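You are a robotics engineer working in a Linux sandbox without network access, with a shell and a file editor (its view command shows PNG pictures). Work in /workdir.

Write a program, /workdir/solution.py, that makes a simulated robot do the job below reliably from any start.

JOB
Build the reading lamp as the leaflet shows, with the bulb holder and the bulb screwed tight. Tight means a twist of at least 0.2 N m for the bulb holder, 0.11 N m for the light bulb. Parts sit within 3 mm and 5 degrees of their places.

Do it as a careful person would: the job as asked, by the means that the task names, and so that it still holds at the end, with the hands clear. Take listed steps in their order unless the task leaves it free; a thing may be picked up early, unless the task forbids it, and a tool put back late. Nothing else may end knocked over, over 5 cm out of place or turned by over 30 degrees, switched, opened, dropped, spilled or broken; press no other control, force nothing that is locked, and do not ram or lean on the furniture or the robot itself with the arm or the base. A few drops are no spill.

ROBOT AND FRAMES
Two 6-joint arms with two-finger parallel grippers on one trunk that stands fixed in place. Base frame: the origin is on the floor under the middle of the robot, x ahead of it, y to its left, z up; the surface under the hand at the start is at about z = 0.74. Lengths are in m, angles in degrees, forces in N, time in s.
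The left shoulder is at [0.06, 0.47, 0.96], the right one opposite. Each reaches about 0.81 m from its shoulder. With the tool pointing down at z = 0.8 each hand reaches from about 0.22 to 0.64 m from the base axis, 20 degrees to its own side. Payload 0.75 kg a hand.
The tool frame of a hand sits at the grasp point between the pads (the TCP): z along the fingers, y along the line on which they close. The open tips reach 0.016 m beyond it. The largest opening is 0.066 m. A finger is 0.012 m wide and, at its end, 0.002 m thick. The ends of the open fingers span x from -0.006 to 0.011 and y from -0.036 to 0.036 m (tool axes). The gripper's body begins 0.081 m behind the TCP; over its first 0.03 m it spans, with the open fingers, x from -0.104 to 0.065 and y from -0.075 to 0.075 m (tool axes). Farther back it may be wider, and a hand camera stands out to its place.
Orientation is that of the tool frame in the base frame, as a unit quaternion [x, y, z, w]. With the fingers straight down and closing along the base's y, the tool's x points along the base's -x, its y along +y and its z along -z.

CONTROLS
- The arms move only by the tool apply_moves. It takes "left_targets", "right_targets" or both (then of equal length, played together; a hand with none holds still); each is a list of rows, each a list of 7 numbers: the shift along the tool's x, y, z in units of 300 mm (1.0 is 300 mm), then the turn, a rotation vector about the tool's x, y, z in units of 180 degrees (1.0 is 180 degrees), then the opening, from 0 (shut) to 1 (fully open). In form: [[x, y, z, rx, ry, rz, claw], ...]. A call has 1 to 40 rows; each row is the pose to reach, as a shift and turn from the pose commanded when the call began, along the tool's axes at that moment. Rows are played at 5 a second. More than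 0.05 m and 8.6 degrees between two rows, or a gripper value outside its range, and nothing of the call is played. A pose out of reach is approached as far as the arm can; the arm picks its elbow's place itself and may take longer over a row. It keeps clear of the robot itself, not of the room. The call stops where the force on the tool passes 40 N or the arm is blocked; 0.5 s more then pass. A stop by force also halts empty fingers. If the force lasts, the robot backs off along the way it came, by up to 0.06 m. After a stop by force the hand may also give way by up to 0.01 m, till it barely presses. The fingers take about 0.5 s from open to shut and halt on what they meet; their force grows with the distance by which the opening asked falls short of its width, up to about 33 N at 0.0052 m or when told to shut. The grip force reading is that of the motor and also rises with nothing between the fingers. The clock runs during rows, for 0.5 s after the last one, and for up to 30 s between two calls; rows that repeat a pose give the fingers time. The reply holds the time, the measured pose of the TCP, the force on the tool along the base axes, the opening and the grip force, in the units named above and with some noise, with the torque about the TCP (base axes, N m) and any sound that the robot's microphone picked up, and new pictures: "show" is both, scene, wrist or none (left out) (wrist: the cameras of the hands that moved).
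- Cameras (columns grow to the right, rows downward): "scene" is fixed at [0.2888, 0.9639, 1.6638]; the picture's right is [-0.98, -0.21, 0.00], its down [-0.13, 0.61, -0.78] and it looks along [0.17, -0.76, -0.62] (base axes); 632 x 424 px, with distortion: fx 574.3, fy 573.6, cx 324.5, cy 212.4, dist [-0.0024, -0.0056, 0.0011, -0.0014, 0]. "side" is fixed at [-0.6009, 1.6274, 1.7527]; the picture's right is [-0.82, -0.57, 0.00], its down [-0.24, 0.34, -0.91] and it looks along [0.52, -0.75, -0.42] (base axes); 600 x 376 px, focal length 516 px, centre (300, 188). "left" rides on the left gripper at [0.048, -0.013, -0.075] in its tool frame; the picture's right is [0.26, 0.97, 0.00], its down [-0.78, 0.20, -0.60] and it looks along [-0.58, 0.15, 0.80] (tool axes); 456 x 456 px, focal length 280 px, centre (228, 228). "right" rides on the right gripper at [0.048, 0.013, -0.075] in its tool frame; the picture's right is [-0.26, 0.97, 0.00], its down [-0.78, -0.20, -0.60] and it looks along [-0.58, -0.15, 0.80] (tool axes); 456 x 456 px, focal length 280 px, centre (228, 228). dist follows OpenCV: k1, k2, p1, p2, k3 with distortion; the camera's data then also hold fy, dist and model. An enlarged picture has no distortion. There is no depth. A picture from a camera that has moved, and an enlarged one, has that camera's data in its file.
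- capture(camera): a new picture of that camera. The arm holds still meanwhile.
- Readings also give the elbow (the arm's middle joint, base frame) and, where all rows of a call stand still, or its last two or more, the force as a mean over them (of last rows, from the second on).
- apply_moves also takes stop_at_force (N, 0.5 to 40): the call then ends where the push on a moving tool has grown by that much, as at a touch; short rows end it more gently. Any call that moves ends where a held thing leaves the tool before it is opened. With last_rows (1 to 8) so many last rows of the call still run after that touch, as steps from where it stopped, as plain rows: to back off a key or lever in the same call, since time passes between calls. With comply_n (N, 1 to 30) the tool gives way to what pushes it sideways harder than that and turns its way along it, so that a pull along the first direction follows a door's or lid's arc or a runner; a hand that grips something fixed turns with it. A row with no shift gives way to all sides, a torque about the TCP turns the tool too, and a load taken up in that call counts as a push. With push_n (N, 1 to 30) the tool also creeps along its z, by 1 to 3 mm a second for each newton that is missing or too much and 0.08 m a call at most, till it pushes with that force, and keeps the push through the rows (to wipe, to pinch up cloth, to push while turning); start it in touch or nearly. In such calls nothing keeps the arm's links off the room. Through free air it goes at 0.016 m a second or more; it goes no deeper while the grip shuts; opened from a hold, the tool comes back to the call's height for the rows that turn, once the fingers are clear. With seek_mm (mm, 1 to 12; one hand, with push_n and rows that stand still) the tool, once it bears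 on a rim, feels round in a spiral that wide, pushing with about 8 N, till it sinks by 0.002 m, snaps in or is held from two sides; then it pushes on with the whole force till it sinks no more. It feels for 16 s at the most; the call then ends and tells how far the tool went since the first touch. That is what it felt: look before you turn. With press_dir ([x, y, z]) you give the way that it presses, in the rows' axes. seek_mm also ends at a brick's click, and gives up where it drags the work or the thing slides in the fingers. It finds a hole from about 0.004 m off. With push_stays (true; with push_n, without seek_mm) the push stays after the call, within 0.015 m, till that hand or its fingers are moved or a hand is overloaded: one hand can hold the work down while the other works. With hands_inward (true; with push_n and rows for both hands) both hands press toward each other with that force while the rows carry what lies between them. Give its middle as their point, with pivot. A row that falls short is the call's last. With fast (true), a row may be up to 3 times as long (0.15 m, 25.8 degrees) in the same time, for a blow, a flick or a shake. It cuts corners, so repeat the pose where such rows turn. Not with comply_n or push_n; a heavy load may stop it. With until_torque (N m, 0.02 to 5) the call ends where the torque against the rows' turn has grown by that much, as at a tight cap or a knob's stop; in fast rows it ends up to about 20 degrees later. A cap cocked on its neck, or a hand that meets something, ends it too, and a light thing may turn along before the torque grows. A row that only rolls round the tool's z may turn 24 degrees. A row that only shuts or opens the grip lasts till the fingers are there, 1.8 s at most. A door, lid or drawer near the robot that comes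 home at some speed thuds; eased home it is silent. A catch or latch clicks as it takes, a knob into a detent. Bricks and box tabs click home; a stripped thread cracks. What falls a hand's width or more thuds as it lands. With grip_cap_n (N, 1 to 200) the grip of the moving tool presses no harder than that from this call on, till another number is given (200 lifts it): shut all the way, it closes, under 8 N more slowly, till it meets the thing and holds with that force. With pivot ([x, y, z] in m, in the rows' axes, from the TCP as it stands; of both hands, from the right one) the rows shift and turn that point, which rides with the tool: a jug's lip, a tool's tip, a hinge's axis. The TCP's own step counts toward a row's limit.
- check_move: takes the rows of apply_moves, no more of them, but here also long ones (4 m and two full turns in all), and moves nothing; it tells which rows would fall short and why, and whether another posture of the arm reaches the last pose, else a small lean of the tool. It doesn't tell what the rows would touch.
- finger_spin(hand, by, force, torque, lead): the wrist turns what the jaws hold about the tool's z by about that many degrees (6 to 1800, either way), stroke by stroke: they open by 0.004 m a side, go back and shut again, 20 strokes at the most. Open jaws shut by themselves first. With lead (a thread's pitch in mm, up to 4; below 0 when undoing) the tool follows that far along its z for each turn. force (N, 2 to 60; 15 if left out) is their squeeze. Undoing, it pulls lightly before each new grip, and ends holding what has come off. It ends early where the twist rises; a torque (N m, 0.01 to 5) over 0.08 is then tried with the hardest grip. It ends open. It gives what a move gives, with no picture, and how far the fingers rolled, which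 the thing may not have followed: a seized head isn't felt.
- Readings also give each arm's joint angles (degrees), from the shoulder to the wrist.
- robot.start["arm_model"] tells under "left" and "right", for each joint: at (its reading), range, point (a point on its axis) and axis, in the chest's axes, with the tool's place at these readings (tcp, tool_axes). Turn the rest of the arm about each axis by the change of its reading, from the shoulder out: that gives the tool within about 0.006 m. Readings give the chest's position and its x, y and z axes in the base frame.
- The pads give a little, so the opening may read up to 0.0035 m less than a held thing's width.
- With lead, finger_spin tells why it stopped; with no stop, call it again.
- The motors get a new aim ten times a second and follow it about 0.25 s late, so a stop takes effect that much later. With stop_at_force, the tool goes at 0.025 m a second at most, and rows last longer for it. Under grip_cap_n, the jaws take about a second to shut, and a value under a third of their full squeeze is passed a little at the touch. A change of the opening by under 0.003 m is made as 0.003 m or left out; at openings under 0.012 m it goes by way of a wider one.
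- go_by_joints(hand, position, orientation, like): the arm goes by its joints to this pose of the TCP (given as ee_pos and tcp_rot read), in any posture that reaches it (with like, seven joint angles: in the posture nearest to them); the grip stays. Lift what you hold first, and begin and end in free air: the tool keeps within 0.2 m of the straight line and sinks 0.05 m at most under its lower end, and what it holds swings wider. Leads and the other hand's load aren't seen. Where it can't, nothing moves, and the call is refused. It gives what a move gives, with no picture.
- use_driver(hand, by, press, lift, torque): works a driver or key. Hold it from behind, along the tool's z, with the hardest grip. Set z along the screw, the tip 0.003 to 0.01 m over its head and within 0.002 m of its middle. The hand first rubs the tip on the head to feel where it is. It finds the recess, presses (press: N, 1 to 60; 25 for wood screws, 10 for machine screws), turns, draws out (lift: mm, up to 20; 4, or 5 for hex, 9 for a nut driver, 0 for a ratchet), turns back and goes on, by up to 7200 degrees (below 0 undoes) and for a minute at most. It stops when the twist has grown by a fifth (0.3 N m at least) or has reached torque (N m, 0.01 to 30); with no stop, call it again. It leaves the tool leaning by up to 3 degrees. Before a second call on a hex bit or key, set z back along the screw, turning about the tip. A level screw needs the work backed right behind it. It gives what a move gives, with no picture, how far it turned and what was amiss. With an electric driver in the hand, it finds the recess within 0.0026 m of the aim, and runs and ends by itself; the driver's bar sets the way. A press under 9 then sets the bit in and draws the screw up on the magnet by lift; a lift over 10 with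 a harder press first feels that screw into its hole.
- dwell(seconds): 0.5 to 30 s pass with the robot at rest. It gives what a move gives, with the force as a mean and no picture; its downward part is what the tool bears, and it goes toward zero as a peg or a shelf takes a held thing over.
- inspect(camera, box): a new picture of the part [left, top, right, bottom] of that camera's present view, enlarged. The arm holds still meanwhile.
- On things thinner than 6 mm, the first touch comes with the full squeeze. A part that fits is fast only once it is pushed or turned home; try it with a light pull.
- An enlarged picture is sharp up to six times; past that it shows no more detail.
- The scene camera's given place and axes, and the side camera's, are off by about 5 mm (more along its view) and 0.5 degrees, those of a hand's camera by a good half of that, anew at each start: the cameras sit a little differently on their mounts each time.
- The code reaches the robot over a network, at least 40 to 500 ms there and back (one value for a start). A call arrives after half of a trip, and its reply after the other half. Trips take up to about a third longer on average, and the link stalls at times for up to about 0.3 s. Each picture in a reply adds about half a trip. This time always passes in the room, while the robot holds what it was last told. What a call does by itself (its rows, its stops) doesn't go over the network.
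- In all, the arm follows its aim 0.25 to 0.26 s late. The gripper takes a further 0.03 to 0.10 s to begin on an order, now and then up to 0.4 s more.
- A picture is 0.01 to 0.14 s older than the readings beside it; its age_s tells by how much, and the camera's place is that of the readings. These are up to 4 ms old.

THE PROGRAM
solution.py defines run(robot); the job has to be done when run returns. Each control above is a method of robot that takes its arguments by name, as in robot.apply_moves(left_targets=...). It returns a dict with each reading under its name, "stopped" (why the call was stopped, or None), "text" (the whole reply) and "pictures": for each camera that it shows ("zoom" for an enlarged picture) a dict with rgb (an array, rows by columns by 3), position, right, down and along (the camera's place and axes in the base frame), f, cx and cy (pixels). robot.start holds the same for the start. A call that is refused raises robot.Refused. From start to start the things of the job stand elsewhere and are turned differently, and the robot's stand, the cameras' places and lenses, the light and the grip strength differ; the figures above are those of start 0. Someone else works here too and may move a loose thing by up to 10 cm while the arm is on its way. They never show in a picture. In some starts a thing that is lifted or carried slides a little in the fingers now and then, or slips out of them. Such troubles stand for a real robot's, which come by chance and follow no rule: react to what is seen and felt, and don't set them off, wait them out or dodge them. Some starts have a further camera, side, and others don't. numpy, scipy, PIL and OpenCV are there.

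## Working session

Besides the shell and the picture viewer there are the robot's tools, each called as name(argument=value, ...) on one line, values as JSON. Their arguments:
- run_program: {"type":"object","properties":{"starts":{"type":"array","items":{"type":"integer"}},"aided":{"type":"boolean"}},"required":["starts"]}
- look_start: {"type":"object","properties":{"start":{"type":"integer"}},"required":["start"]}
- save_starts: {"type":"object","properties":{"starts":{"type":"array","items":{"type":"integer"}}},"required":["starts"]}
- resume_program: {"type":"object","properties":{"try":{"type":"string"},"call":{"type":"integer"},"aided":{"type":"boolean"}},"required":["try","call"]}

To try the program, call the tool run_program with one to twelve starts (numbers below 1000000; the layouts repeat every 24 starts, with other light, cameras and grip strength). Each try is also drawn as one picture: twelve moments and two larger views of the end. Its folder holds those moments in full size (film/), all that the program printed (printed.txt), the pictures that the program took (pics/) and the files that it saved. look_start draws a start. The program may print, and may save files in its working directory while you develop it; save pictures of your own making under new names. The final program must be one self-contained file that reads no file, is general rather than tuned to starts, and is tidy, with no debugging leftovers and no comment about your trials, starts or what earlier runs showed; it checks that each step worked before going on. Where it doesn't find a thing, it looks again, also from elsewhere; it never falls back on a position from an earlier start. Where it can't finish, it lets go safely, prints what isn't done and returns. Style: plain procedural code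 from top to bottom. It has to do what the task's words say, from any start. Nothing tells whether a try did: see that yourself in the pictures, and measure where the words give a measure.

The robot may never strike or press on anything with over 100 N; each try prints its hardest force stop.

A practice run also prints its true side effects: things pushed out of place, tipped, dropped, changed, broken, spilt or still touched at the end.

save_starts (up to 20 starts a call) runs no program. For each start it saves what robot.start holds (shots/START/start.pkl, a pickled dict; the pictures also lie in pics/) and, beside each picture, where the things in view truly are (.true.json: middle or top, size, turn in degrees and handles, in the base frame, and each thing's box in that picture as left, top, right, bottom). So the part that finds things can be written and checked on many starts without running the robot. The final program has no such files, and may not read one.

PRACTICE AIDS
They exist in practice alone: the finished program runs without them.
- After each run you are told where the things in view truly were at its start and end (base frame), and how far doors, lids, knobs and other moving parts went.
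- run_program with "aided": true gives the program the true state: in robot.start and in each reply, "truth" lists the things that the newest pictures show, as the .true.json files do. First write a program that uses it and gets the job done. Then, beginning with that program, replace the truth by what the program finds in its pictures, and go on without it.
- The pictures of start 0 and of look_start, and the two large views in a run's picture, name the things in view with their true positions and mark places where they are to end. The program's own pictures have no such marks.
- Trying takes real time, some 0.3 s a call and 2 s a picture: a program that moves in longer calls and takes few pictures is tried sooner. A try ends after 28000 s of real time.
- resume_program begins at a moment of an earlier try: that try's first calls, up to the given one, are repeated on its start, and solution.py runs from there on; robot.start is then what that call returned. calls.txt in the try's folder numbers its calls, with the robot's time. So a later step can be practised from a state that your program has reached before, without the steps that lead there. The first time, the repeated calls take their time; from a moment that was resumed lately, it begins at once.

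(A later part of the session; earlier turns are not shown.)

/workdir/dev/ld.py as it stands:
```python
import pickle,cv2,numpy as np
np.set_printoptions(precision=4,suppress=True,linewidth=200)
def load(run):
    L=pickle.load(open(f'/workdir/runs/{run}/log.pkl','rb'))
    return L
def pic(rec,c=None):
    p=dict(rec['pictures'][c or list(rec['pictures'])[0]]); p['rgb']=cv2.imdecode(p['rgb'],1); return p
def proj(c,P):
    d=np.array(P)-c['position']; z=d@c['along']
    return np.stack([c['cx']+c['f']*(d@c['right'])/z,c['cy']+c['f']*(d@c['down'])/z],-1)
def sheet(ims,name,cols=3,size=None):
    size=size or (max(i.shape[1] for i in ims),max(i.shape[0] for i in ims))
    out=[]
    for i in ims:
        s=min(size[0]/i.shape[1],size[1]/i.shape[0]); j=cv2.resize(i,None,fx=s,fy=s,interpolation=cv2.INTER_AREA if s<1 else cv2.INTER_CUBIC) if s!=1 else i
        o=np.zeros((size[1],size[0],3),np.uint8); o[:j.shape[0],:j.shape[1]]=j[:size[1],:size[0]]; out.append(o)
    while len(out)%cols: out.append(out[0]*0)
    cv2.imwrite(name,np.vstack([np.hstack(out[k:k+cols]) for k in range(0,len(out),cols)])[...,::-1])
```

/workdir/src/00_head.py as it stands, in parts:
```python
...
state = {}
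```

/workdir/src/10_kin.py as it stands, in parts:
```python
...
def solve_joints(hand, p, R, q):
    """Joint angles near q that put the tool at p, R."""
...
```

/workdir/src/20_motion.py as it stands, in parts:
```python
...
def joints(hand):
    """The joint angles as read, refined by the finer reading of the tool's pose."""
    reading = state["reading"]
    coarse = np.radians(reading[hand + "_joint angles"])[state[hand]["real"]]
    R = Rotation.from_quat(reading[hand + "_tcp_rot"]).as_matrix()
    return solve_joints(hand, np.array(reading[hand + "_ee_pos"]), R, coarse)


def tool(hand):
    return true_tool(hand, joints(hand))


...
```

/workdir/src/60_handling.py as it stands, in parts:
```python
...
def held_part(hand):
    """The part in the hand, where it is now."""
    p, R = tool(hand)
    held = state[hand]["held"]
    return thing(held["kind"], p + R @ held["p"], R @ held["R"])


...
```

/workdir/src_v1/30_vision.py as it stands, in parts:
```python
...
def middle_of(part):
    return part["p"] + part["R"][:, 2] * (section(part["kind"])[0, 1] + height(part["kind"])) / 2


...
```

```bash
cd /workdir; cat runs/026_start8/printed.txt | cut -c1-260 | tail -90
```

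```text
  #292 held dish 0.4636 [ 0.0009  0.0004 -0.0001] tilt [-0.0156  0.8086] 0.0575
  #292 lamp 0.5298 [ 0.3043 -0.0937  0.9057] [-0.5614  0.3023]
  #294 held dish 0.4579 [-0.0005 -0.0011 -0.0002] tilt [-0.1908  0.9182] 0.0575
  #294 lamp 0.6397 [ 0.3045 -0.0942  0.9061] [-0.1045  0.4847]
  #300 in 0.0153 0.013
  #301 down 0.001 -0.0002
  #306 TRUE {'name': 'brass dish', 'centre': [0.308, -0.091, 0.898], 'yaw': 43.0, 'tilt': 0, 'foot_top_z': [0.891, 0.905]}
  #306 TRUE {'name': 'lamp foot', 'centre': [0.307, -0.09, 0.823], 'yaw': -53.0, 'tilt': 0, 'foot_top_z': [0.74, 0.907]}
  #306 ===== holder
  #310 refit holder 0.2807 0.8166 [ 0.5224 -0.4401  0.7478] [-0.0007 -0.0001  0.0018]
  #312 refit holder 0.5001 0.7386 [ 0.5226 -0.4401  0.7466] [ 0.0002 -0.     -0.0012]
  #320 held holder 0.7505 [-0.0004  0.0005  0.0006] tilt [0.0244 0.2604] 0.0248
  #323 held holder 0.6889 [-0.0005 -0.001   0.0001] tilt [0.9754 1.3835] 0.0248
  #323 lamp 0.6864 [ 0.3042 -0.0947  0.9464]
  #325 held holder 0.763 [ 0.0003 -0.0002 -0.0004] tilt [-0.6561  0.3106] 0.0248
  #325 lamp 0.6382 [ 0.3047 -0.0946  0.9068] [-0.1028 -0.2089]
  #327 held holder 0.7365 [-0.     -0.0002  0.0004] tilt [-0.1392  0.1078] 0.0248
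  #327 lamp 0.6647 [ 0.3046 -0.0946  0.9069] [-0.0775 -0.2081]
  #333 in 0.0063 0.007
  #341 stroke [ 0.    0.    0.   -0.02  0.    0.   -0.02 -0.04  0.02] [-0.0015  0.0032 -0.0003]
  #346 regrip 0.7783 [ 0.3057 -0.0941  0.9001] [ 0.0034 -0.0031  0.0001] [-0.1692 -0.0793]
  #363 stroke [ 0.    0.   -0.01  0.    0.05  0.04  0.01  0.04  0.    0.03  0.06  0.03 -0.02  0.   -0.01  0.04] [-0.0028  0.0032 -0.001 ]
  #368 regrip 0.707 [ 0.3055 -0.094   0.8992] [ 0.0027 -0.0034  0.001 ] [-0.2366 -0.2682]
  #385 stroke [ 0.   -0.04 -0.03  0.   -0.02 -0.03  0.01  0.03  0.07 -0.01  0.04  0.01  0.04  0.03  0.02  0.01] [-0.0026  0.0029 -0.0011]
  #390 regrip 0.7184 [ 0.3056 -0.0942  0.8986] [ 0.0029 -0.0033  0.0013] [-0.307  -0.2054]
  #408 stroke [ 0.   -0.03 -0.03 -0.04 -0.02  0.01 -0.01 -0.01 -0.02  0.05  0.01  0.    0.01  0.01  0.02  0.  ] [-0.0028  0.0029 -0.0009]
  #413 regrip 0.7721 [ 0.3053 -0.0945  0.8977] [ 0.0025 -0.0034  0.0009] [-0.1874 -0.074 ]
  #432 stroke [ 0.   -0.04 -0.02  0.01 -0.01  0.03  0.02  0.01  0.04  0.03  0.01 -0.06  0.    0.02 -0.01  0.  ] [-0.0026  0.0029 -0.0009]
  #437 regrip 0.7312 [ 0.3049 -0.095   0.8967] [ 0.0023 -0.0037  0.0007] [0.3223 0.454 ]
  #455 stroke [ 0.   -0.01 -0.03 -0.03 -0.02  0.    0.02  0.01  0.01  0.03 -0.01  0.01  0.02 -0.02 -0.01 -0.04] [-0.0027  0.0039 -0.0006]
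  #460 regrip 0.72 [ 0.3049 -0.0947  0.8957] [ 0.0025 -0.0041  0.0005] [-0.0831  0.1007]
  #476 stroke [ 0.   -0.03 -0.02  0.01  0.    0.06  0.1   0.18  0.16  0.23  0.23  0.29  0.19  0.26  0.27] [-0.0041 -0.0007 -0.0014]
  #481 regrip 0.7337 [ 0.3047 -0.0949  0.8954] [0.0042 0.0003 0.0016] [-0.0141  0.1553]
  #487 stroke [0.   0.44 0.52] [ 0.0006  0.0005 -0.0004]
  #488 screwed holder [0.01 0.04 0.04 0.02 0.03 0.02 0.25 0.32] 0.02 0.0002
  #493 TRUE {'name': 'bulb holder', 'centre': [0.306, -0.091, 0.912], 'yaw': 32.0, 'tilt': 0, 'foot_top_z': [0.895, 0.929]}
  #493 TRUE {'name': 'lamp foot', 'centre': [0.306, -0.091, 0.823], 'yaw': -53.0, 'tilt': 0, 'foot_top_z': [0.74, 0.907]}
  #493 ===== bulb
  #497 refit bulb 0.7211 0.9653 [ 0.4577 -0.4428  0.7515] [-0.0004  0.0002  0.0015]
  #499 refit bulb 0.8177 0.9489 [ 0.4577 -0.4428  0.751 ] [ 0.      0.0001 -0.0005]
  #507 held bulb 0.743 [ 0.0005 -0.0001 -0.0005] tilt [-0.2682  0.5516] 0.0304
  #510 held bulb 0.788 [-0.0002 -0.0019 -0.    ] tilt [-0.8337 -0.6011] 0.0304
  #510 lamp 0.6862 [ 0.3034 -0.0949  0.9676]
  #512 held bulb 0.7663 [-0.0001  0.0005  0.0002] tilt [-0.0482  0.0042] 0.0304
  #512 lamp 0.597 [ 0.3032 -0.0955  0.9293] [-0.02    0.1944]
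  #514 held bulb 0.778 [-0.0005 -0.      0.0006] tilt [0.1714 0.3624] 0.0304
  #514 lamp 0.5856 [ 0.3029 -0.0956  0.9297] [0.1088 0.1313]
  #521 in 0.0053 0.0055
  #529 stroke [ 0.    0.    0.   -0.03 -0.01 -0.01 -0.03 -0.01  0.05] [-0.001   0.0036 -0.0001]
  #534 regrip 0.8816 [ 0.3045 -0.0949  0.923 ] [ 0.0032 -0.003  -0.0005] [ 0.1365 -0.0947]
  #551 stroke [ 0.    0.04  0.01  0.    0.01 -0.01  0.    0.04  0.01  0.04  0.06  0.06  0.03  0.01  0.    0.01] [-0.003   0.0029 -0.0011]
  #556 regrip 0.7926 [ 0.3044 -0.0953  0.9216] [ 0.0031 -0.0035  0.0013] [ 0.1878 -0.0095]
  #578 stroke [ 0.   -0.04  0.   -0.01  0.01  0.02  0.   -0.01  0.03  0.02  0.05  0.02 -0.01  0.02  0.    0.02] [-0.0035  0.0037 -0.0009]
  #583 regrip 0.8293 [ 0.3039 -0.0953  0.9196] [ 0.0032 -0.0041  0.0005] [ 0.1141 -0.1157]
  #605 stroke [ 0.   -0.04 -0.03 -0.03  0.02  0.01  0.03 -0.01  0.03  0.04  0.02  0.02  0.05  0.02 -0.01  0.02] [-0.0027  0.0032 -0.0009]
  #610 regrip 0.762 [ 0.3037 -0.0954  0.9178] [ 0.0027 -0.0035  0.0007] [ 0.1551 -0.1054]
  #630 stroke [ 0.   -0.01 -0.02  0.01  0.02  0.04 -0.05  0.01  0.    0.01 -0.01  0.01  0.02  0.03  0.11  0.13  0.21] [-0.0034  0.0029 -0.001 ]
  #635 regrip 0.7733 [ 0.3036 -0.0957  0.9157] [ 0.0036 -0.0034  0.0006] [ 0.1696 -0.1128]
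  #640 stroke [0.   0.51] [-0.0007  0.0007 -0.0003]
  #645 regrip 0.8592 [ 0.304  -0.0961  0.9159] [ 0.0012 -0.0012  0.0005] [ 0.1048 -0.0442]
  #653 stroke [0.   0.46] [-0.0013  0.0006 -0.0005]
  #658 regrip 0.8508 [ 0.3056 -0.0969  0.9158] [ 0.0028 -0.0014  0.0006] [-0.1125  0.1305]
  #663 stroke [0.   0.45] [-0.0009  0.      0.    ]
  #664 screwed bulb [0.02 0.05 0.03 0.03 0.15 0.17 0.15 0.15] 0.03 -0.0003
  #669 TRUE {'name': 'light bulb', 'centre': [0.309, -0.094, 0.945], 'yaw': 47.0, 'tilt': 0, 'foot_top_z': [0.915, 0.974]}
  #669 TRUE {'name': 'lamp foot', 'centre': [0.309, -0.094, 0.823], 'yaw': -55.0, 'tilt': 0, 'foot_top_z': [0.74, 0.907]}
  #669 ===== sleeve
  #673 refit sleeve 0.6157 0.6471 [ 0.5229 -0.3396  0.7452] [-0.0005 -0.0001 -0.0008]
  #675 refit sleeve 0.5479 0.6339 [ 0.5229 -0.3396  0.7449] [ 0.     -0.0001 -0.0002]
  #682 held sleeve 0.7397 [-0.0006 -0.0001  0.0011] tilt [-0.0264  0.3389] 0.0483
  #685 held sleeve 0.7181 [-0.0008 -0.0005  0.0002] tilt [1.2086 1.5197] 0.0483
  #685 lamp 0.7173 [ 0.305  -0.0976  0.9936]
  #687 held sleeve 0.7126 [ 0.0004  0.0001 -0.0001] tilt [-0.1351  0.0583] 0.0483
  #687 lamp 0.7333 [ 0.3044 -0.0978  0.9732] [-0.2478  0.0744]
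  #690 held sleeve 0.723 [-0.0003 -0.0003 -0.0003] tilt [-0.1183  0.1924] 0.0483
  #690 lamp 0.6858 [ 0.3049 -0.098   0.9063] [-0.4903 -0.205 ]
  #697 in 0.012 0.01
  #702 TRUE {'name': 'opal sleeve', 'centre': [0.308, -0.094, 0.943], 'yaw': 45.0, 'tilt': 0, 'foot_top_z': [0.895, 0.991]}
  #702 TRUE {'name': 'lamp foot', 'centre': [0.309, -0.094, 0.823], 'yaw': -55.0, 'tilt': 0, 'foot_top_z': [0.74, 0.907]}
  #702 ===== shade
  #706 refit shade 0.6236 0.7132 [ 0.6381 -0.3849  0.7467] [-0.0013 -0.0003  0.0007]
  #708 refit shade 0.5302 0.6355 [ 0.6383 -0.3851  0.7462] [ 0.0002 -0.0002 -0.0005]
  #714 held shade 0.6647 [ 0.0002 -0.      0.0001] tilt [0.6226 0.1533] 0.0189
  #717 held shade 0.571 [-0.0017 -0.0011 -0.0008] tilt [0.0797 0.1907] 0.0189
  #717 lamp 0.6493 [ 0.3044 -0.0982  1.0197]
  #719 held shade 0.6192 [0.0019 0.0012 0.0011] tilt [-0.1806 -0.1717] 0.0189
  #726 shade 0.2351
  #731 TRUE {'name': 'lamp shade', 'centre': [0.308, -0.094, 0.991], 'yaw': 52.0, 'tilt': 0, 'foot_top_z': [0.963, 1.02]}
  #731 TRUE {'name': 'lamp foot', 'centre': [0.309, -0.094, 0.823], 'yaw': -55.0, 'tilt': 0, 'foot_top_z': [0.74, 0.907]}
DONE
```

View /workdir/runs/026_start8/film.png

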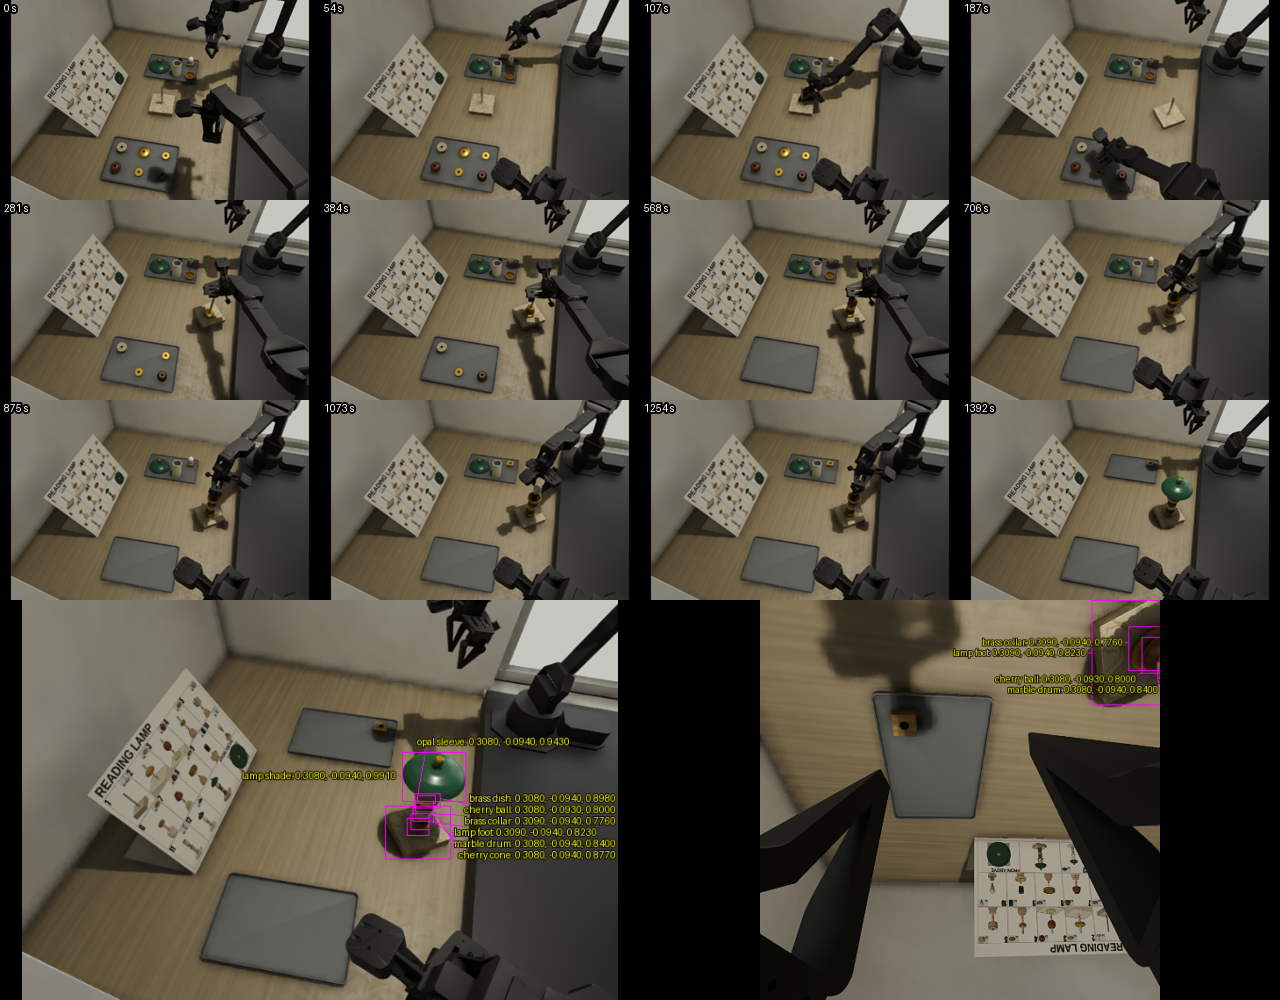

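```bash
cd /workdir/dev; head -12 ../runs/026_start8/printed.txt | cut -c1-200; cat vz.py | head -30; cat > t30.py <<'E'
from vz import *
import sys
run=sys.argv[1]; a,b=int(sys.argv[2]),int(sys.argv[3])
L={r['n']:r for r in load(run)}; state['solids']={}
ref=None
for n in range(a,b):
    r=L[n]; state.update(r['state']); state['reading']=r; h='right'
    q=joints(h); p,R=tool(h); cp,cR=state[h]['command']; qc=solve_joints(h,cp,cR,q)
    hp=middle_of(held_part(h)) if state[h]['held'] else p
    if ref is None: ref=hp
    print(n,r['tag'][:6],'roll %6.1f'%np.degrees(q[5]),'part',np.round((hp-ref)*1e3,1),'cmd-q',np.round(np.degrees(qc-q),2),'F',r[h+'_wrist_force'],'M',r[h+'_moment'],r[h+'_gripper_width'])
print(np.degrees(q),np.degrees(state[h]['errors'][:6]),state[h]['errors'][6:],state[h]['held']['p'])
E
python3 t30.py 026_start8 368 392
```

```text
  #18 left [0.2164 0.3405] [-0.02 -0.28  0.    4.24 -0.29  2.7 ] [ 0.0003 -0.0005 -0.0005] 6
  #35 right [0.1354 0.2428] [-0.   -0.13  0.04  2.33  3.11  0.74] [-0.0002 -0.0011 -0.0003] 5
  #59 foot [ 0.2939 -0.0838  0.7344]
  #64 foot [ 0.296  -0.1002  0.7377]
  #64 ===== collar
  #68 refit collar 0.8743 0.9283 [0.558  0.1711 0.7461] [ 0.0003 -0.0002  0.0001]
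  #70 refit collar 0.7573 0.6323 [0.5575 0.1713 0.7468] [-0.0005  0.0003  0.0008]
  #81 held collar 0.7617 [ 0.0005 -0.0007 -0.0003] tilt [-0.0964 -0.1116] 0.0506
  #84 held collar 0.749 [ 0.0003 -0.0009  0.0021] tilt [-0.1522 -0.4011] 0.0506
  #84 lamp 0.9423 [ 0.305  -0.0983  0.9536]
  #86 held collar 0.6159 [-0.0004  0.0004 -0.0012] tilt [ 0.6843 -0.8174] 0.0506
  #86 lamp 0.7498 [ 0.3043 -0.0983  0.9047] [ 0.2944 -0.3917]
import sys,glob,pickle,cv2,numpy as np
from ld import load,pic,sheet
G=globals()
for f in sorted(glob.glob('/workdir/src/[0-8]*.py')): exec(compile(open(f).read(),f,'exec'),G)
NAMES={'brass collar':'collar','cherry ball':'ball','brass ring':'ring','marble drum':'drum','cherry cone':'cone','brass dish':'dish','bulb holder':'holder','light bulb':'bulb','opal sleeve':'sleeve','lamp shade':'shade','lamp foot':'rod'}
def setup(s):
    st=pickle.load(open(f'/workdir/shots/{s%24}/start.pkl','rb')) if isinstance(s,int) else s
    state['solids']={}
    for h in HANDS: state[h]=load_arm(st,h)
    return st
def truths(T):
    out=[]
    for t in T:
        if t['name'] in NAMES:
            out.append(thing(NAMES[t['name']],t['centre'][:2]+[t['foot_top_z'][0]],turned([0,0,np.radians(t['yaw'])]) if t['name']=='lamp foot' else None))
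    out+=[thing('slab',t['p'],t['R']) for t in out if t['kind']=='rod']
    return out
def draw(view,parts,others=(),scale=1,col=(255,0,255),gain=1.3,im=None):
    if im is None: im=cv2.resize(np.clip(view['image']*gain,0,255).astype(np.uint8),None,fx=scale,fy=scale,interpolation=cv2.INTER_CUBIC)
    if parts:
        P,U,N,vis=outline(parts,view,others)
        for u,v in zip(U,vis):
            if np.abs(u).max()<5000: cv2.circle(im,tuple(int(x) for x in ((u+.5)*scale-.5)*16),10 if v else 6,col if v else (0,255,255),-1,cv2.LINE_AA,4)
    return im
368 inspec roll -114.9 part [0. 0. 0.] cmd-q [-0.1  -1.7  -0.16  0.07 -0.06 -0.27] F [0.6, 0.5, -1.1] M [0.17, -0.17, -0.02] 0.0418
369 apply_ roll -115.7 part [ 0.9 -5.6 -0.1] cmd-q [-0.   -1.26 -0.26 -0.09 -0.09  0.14] F [-2.2, -3.5, -2.1] M [0.21, -0.06, 0.01] 0.0418
370 apply_ roll -115.7 part [ 1.  -4.9  0.4] cmd-q [-0.07 -1.17 -0.34 -0.09  0.15  0.19] F [0.5, 2.8, 0.4] M [-0.33, 0.02, -0.01] 0.0248
371 apply_ roll  -99.9 part [ 0.8 -4.3 -0.1] cmd-q [-0.    0.3   0.62  0.03  0.36  0.22] F [7.5, 9.7, 14.1] M [-0.18, 0.29, -0.02] 0.0248
372 apply_ roll  -84.0 part [ 0.8 -4.7 -0.4] cmd-q [0.04 0.4  0.43 0.01 0.52 0.39] F [1.8, 2.1, 8.5] M [0.12, 0.07, -0.01] 0.0248
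373 apply_ roll  -67.9 part [ 0.6 -5.  -0.5] cmd-q [ 0.06  0.47  0.32 -0.04  0.57  0.32] F [-0.6, -0.5, 8.3] M [0.23, -0.01, 0.02] 0.0248
374 apply_ roll  -51.8 part [ 0.3 -5.2 -0.6] cmd-q [-0.01  0.59  0.11  0.08  0.73  0.27] F [0.1, 0.0, 7.9] M [0.28, -0.15, 0.0] 0.0248
375 apply_ roll  -35.9 part [-0.2 -5.4 -0.7] cmd-q [-0.07  0.61  0.08  0.11  0.66  0.44] F [-2.7, -3.5, 8.6] M [0.32, -0.17, -0.01] 0.0248
376 apply_ roll  -20.0 part [-0.9 -5.7 -0.8] cmd-q [-0.05  0.58  0.1  -0.03  0.46  0.52] F [-3.4, -3.8, 7.0] M [0.32, -0.23, 0.03] 0.0248
377 apply_ roll   -4.3 part [-1.3 -5.5 -0.9] cmd-q [-0.1   0.67 -0.04 -0.05  0.62  0.71] F [-1.2, -0.3, 8.5] M [0.08, -0.29, 0.05] 0.0248
378 apply_ roll   11.9 part [-1.9 -5.3 -0.9] cmd-q [-0.15  0.55  0.13 -0.1   0.36  0.45] F [-3.4, -3.1, 6.9] M [0.34, -0.21, 0.09] 0.0248
379 apply_ roll   27.4 part [-2.1 -4.9 -1. ] cmd-q [-0.14  0.61  0.03 -0.25  0.54  0.87] F [-2.4, -2.9, 9.4] M [-0.04, -0.12, 0.01] 0.0248
380 apply_ roll   43.6 part [-2.5 -4.4 -1.1] cmd-q [-0.2   0.43  0.31 -0.26  0.23  0.64] F [-4.2, -3.4, 6.5] M [0.42, -0.27, 0.06] 0.0248
381 apply_ roll   59.8 part [-2.6 -3.6 -1.3] cmd-q [-0.31  0.42  0.29 -0.19  0.43  0.29] F [2.3, 6.2, 15.6] M [-0.13, 0.16, 0.03] 0.0248
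382 apply_ roll   75.4 part [-2.7 -3.2 -1.3] cmd-q [-0.34  0.39  0.35 -0.22  0.41  0.63] F [0.9, 5.2, 9.1] M [-0.03, -0.02, 0.06] 0.0248
383 apply_ roll   91.2 part [-2.4 -2.7 -1.4] cmd-q [-0.3   0.32  0.46 -0.31  0.42  0.74] F [1.9, 5.9, 8.7] M [-0.15, -0.08, 0.05] 0.0248
384 apply_ roll  107.1 part [-2.1 -2.3 -1.5] cmd-q [-0.29  0.3   0.48 -0.34  0.53  0.75] F [2.9, 7.3, 11.1] M [-0.08, -0.06, 0.04] 0.0248
385 apply_ roll  123.3 part [-1.7 -1.9 -1.6] cmd-q [-0.29  0.21  0.61 -0.29  0.55  0.51] F [5.9, 14.2, 16.0] M [-0.14, -0.02, 0.03] 0.0248
386 apply_ roll  123.6 part [-1.6 -1.8 -1.4] cmd-q [ 0.   -1.35 -0.26  0.01 -0.05 -0.25] F [-0.6, -1.0, 0.1] M [0.12, -0.22, 0.04] 0.0248
387 apply_ roll  123.6 part [-1.7 -1.8 -1.2] cmd-q [-0.01 -1.32 -0.26  0.01 -0.08 -0.27] F [-0.1, -0.3, -1.3] M [0.15, -0.14, 0.03] 0.0418
388 apply_ roll    5.4 part [-2.  -4.4  1.5] cmd-q [ 0.22 -0.72 -0.76 -0.17 -0.11 -0.19] F [-4.4, -7.2, -2.3] M [0.03, -0.11, 0.01] 0.0418
389 apply_ roll -114.6 part [ 1.7 -0.6  1.5] cmd-q [ 0.12 -1.44 -0.16 -0.06 -0.01 -0.19] F [3.3, 4.4, 1.0] M [-0.12, 0.0, 0.02] 0.0418
390 inspec roll -114.6 part [ 1.7 -0.6  1.5] cmd-q [ 0.12 -1.44 -0.16 -0.06 -0.01 -0.19] F [3.3, 4.4, 1.0] M [-0.12, 0.0, 0.02] 0.0418
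391 apply_ roll -115.1 part [ 1.9 -5.7 -1.9] cmd-q [ 0.09 -1.35 -0.37 -0.12  0.2  -0.01] F [-0.1, 0.0, -1.2] M [0.23, -0.09, 0.03] 0.0418
[  58.5836   20.4165   86.9525   -2.2201   69.165  -115.1212] [-1.8207 -0.0223 -0.0486  2.3472  3.1706  0.7685] [ 0.0056  0.0044 -0.0076  0.0007 -0.0002  0.0017 -0.     -0.0011 -0.0006] [0.0012 0.001  0.0352]
```

```bash
cd /workdir/dev; grep -n -A30 '===== holder' ../runs/026_start1/printed.txt | cut -c1-220 | tail -24; python3 - <<'E'
import json,glob
from collections import Counter
c=Counter()
for f in glob.glob('/workdir/shots/*/pics/*scene.true.json'):
    T=json.load(open(f)); T=T if isinstance(T,list) else T.get('things',T)
    c[tuple(sorted(t['name'] for t in T))]+=1
for k,v in c.items(): print(v,k)
E
```

```text
115-  #311 lamp 0.603 [ 0.2855 -0.0838  0.9103] [ 0.0977 -0.7775]
116-  #313 held holder 0.6232 [-0.0004 -0.      0.0001] tilt [ 0.1894 -0.9645] 0.0251
117-  #313 lamp 0.6125 [ 0.2853 -0.0839  0.9102] [ 0.3202 -0.5365]
118-  #316 in 0.0065 0.007
119-  #324 stroke [ 0.    0.   -0.02  0.    0.    0.    0.    0.   -0.01] [-0.0012  0.0033 -0.0003]
120-  #329 regrip 0.7146 [ 0.2863 -0.0844  0.9033] [ 0.0021 -0.0033  0.0004] [ 0.2215 -0.5235]
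121-  #346 stroke [ 0.    0.02 -0.03  0.03 -0.05 -0.01 -0.02  0.    0.02  0.01  0.   -0.01  0.    0.    0.01 -0.01] [-0.0002  0.0011 -0.0008]
122-  #351 regrip 0.7075 [ 0.2875 -0.0851  0.9027] [ 0.0014 -0.0019  0.001 ] [-0.0149 -0.9521]
123-  #370 stroke [ 0.   -0.03 -0.03  0.   -0.04 -0.04 -0.01 -0.03 -0.03  0.05 -0.02  0.04  0.02  0.07  0.03  0.01] [-0.0002  0.0003 -0.001 ]
124-  #375 regrip 0.693 [ 0.289  -0.0863  0.9019] [ 0.0018 -0.0014  0.0009] [-0.1877 -0.7301]
125-  #394 stroke [ 0.   -0.03  0.   -0.01 -0.05 -0.03 -0.02  0.02  0.03  0.04  0.01  0.05  0.04  0.01 -0.03  0.07] [-0.0004  0.0003 -0.0013]
126-  #399 regrip 0.718 [ 0.2901 -0.0877  0.9007] [ 0.0017 -0.0016  0.0009] [ 0.149  -0.8014]
127-  #417 stroke [ 0.    0.02  0.   -0.01 -0.03  0.02  0.02 -0.02  0.04  0.    0.02  0.   -0.01 -0.03  0.01  0.05] [ 0.0009  0.0003 -0.0006]
128-  #422 regrip 0.6924 [ 0.2916 -0.0897  0.8998] [ 0.0004 -0.0023  0.0006] [ 0.6218 -0.1096]
129-  #443 stroke [ 0.    0.04  0.03 -0.02  0.03 -0.04  0.   -0.02 -0.02  0.01  0.06  0.01  0.02  0.    0.02  0.02] [ 0.001 -0.001 -0.001]
130-  #448 regrip 0.7192 [ 0.2942 -0.0921  0.8991] [ 0.0014 -0.0013  0.0011] [ 0.3064 -0.3833]
131-  #472 stroke [ 0.   -0.01  0.01 -0.05 -0.01  0.05 -0.03  0.08  0.06  0.15  0.14  0.37  0.23  0.22  0.12  0.2   0.25 -0.01] [-0.0056 -0.0012 -0.002 ]
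132-  #477 regrip 0.2628 [ 0.2888 -0.0938  0.8936] [ 0.0006 -0.0001 -0.0028] [0.7821 0.4932]
133-  #489 [stopped] apply_moves stopped in row 1 (right hand): the held thing left the tool; the commanded pose is now the measured one
134-  #489 AGAIN the right arm stopped in row 1 (right hand): the held thing left the tool; the commanded pose is now the measured one
135-  #489 DROP at [ 0.2871 -0.0949  0.8933]
136-  #491 TRUE {'name': 'bulb holder', 'centre': [0.302, -0.114, 0.915], 'yaw': 9.0, 'tilt': 4, 'foot_top_z': [0.897, 0.933]}
137-  #513 refit holder 0.0152 0.1105 [ 0.3692 -0.0434  0.7451] [-0.0144 -0.0002 -0.0009]
138-  #513 AGAIN the holder is no longer where it was seen
4 ('brass collar', 'brass dish', 'brass finial', 'brass ring', 'brass ring', 'bulb holder', 'cherry ball', 'cherry cone', 'divider', 'divider', 'divider', 'lamp foot', 'lamp shade', 'light bulb', 'marble drum', 'opal sleeve')
3 ('brass collar', 'brass dish', 'brass ring', 'brass ring', 'bulb holder', 'cherry ball', 'cherry cone', 'divider', 'grey bead tray', 'grey shade tray', 'lamp foot', 'lamp shade', 'light bulb', 'marble drum', 'opal sleeve', 'spindle')
6 ('brass collar', 'brass dish', 'brass ring', 'brass ring', 'bulb holder', 'cherry ball', 'cherry cone', 'grey bead tray', 'grey shade tray', 'lamp foot', 'lamp shade', 'light bulb', 'marble drum', 'opal sleeve')
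7 ('brass collar', 'brass dish', 'brass ring', 'brass ring', 'bulb holder', 'cherry ball', 'cherry cone', 'grey bead tray', 'lamp foot', 'lamp shade', 'light bulb', 'marble drum', 'opal sleeve')
1 ('brass collar', 'brass dish', 'brass ring', 'brass ring', 'cherry ball', 'cherry cone', 'grey shade tray', 'lamp foot', 'lamp shade', 'light bulb', 'marble drum', 'opal sleeve')
1 ('brass collar', 'brass dish', 'brass ring', 'brass ring', 'bulb holder', 'cherry ball', 'cherry cone', 'lamp foot', 'lamp shade', 'light bulb', 'marble drum', 'opal sleeve')
2 ('brass collar', 'brass dish', 'brass ring', 'brass ring', 'bulb holder', 'cherry ball', 'cherry cone', 'grey shade tray', 'lamp foot', 'lamp shade', 'light bulb', 'marble drum', 'opal sleeve')
```

```bash
cd /workdir/dev; python3 - <<'E'
import json,glob,cv2,numpy as np
ims=[]
for s in range(24):
    f=glob.glob(f'/workdir/shots/{s}/pics/*scene.true.json')[0]
    T=json.load(open(f)); T=T if isinstance(T,list) else T.get('things',T)
    ex=[t for t in T if t['name'] in('brass finial','divider','spindle')]
    if ex:
        print(s,[(t['name'],t.get('centre'),t.get('size'),t.get('foot_top_z'),t.get('yaw')) for t in ex])
    im=cv2.imread(f.replace('.true.json','.png')); im=cv2.resize(im,(400,268)); cv2.putText(im,str(s),(5,25),0,.8,(0,0,255),2); ims.append(im)
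cv2.imwrite('a.png',np.vstack([np.hstack(ims[k:k+4]) for k in range(0,24,4)]))
E
```

```text
3 [('divider', [0.385, 0.687, 0.784], [0.012, 0.09, 0.076], [0.746, 0.822], -90.0), ('divider', [0.385, 0.639, 0.784], [0.012, 0.09, 0.076], [0.746, 0.822], -90.0), ('divider', [0.385, 0.591, 0.784], [0.012, 0.09, 0.076], [0.746, 0.822], -90.0), ('brass finial', [0.275, 0.63, 0.754], [0.02, 0.02, 0.028], [0.74, 0.768], 0.0)]
4 [('divider', [0.385, 0.687, 0.784], [0.012, 0.09, 0.076], [0.746, 0.822], -90.0), ('divider', [0.385, 0.639, 0.784], [0.012, 0.09, 0.076], [0.746, 0.822], -90.0), ('divider', [0.385, 0.591, 0.784], [0.012, 0.09, 0.076], [0.746, 0.822], -90.0), ('brass finial', [0.275, 0.63, 0.754], [0.02, 0.02, 0.028], [0.74, 0.768], 0.0)]
5 [('divider', [0.385, 0.543, 0.784], [0.012, 0.09, 0.076], [0.746, 0.822], -90.0), ('spindle', [0.495, 0.54, 0.796], [0.018, 0.018, 0.096], [0.748, 0.844], 0.0)]
18 [('divider', [0.385, 0.687, 0.784], [0.012, 0.09, 0.076], [0.746, 0.822], -90.0), ('divider', [0.385, 0.639, 0.784], [0.012, 0.09, 0.076], [0.746, 0.822], -90.0), ('divider', [0.385, 0.591, 0.784], [0.012, 0.09, 0.076], [0.746, 0.822], -90.0), ('brass finial', [0.275, 0.63, 0.754], [0.02, 0.02, 0.028], [0.74, 0.768], 0.0)]
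19 [('divider', [0.385, 0.543, 0.784], [0.012, 0.09, 0.076], [0.746, 0.822], -90.0), ('spindle', [0.495, 0.54, 0.796], [0.018, 0.018, 0.096], [0.748, 0.844], 0.0)]
21 [('divider', [0.385, 0.687, 0.784], [0.012, 0.09, 0.076], [0.746, 0.822], -90.0), ('divider', [0.385, 0.639, 0.784], [0.012, 0.09, 0.076], [0.746, 0.822], -90.0), ('divider', [0.385, 0.591, 0.784], [0.012, 0.09, 0.076], [0.746, 0.822], -90.0), ('brass finial', [0.275, 0.63, 0.754], [0.02, 0.02, 0.028], [0.74, 0.768], 0.0)]
23 [('divider', [0.385, 0.543, 0.784], [0.012, 0.09, 0.076], [0.746, 0.822], -90.0), ('spindle', [0.495, 0.54, 0.796], [0.018, 0.018, 0.096], [0.748, 0.844], 0.0)]
```

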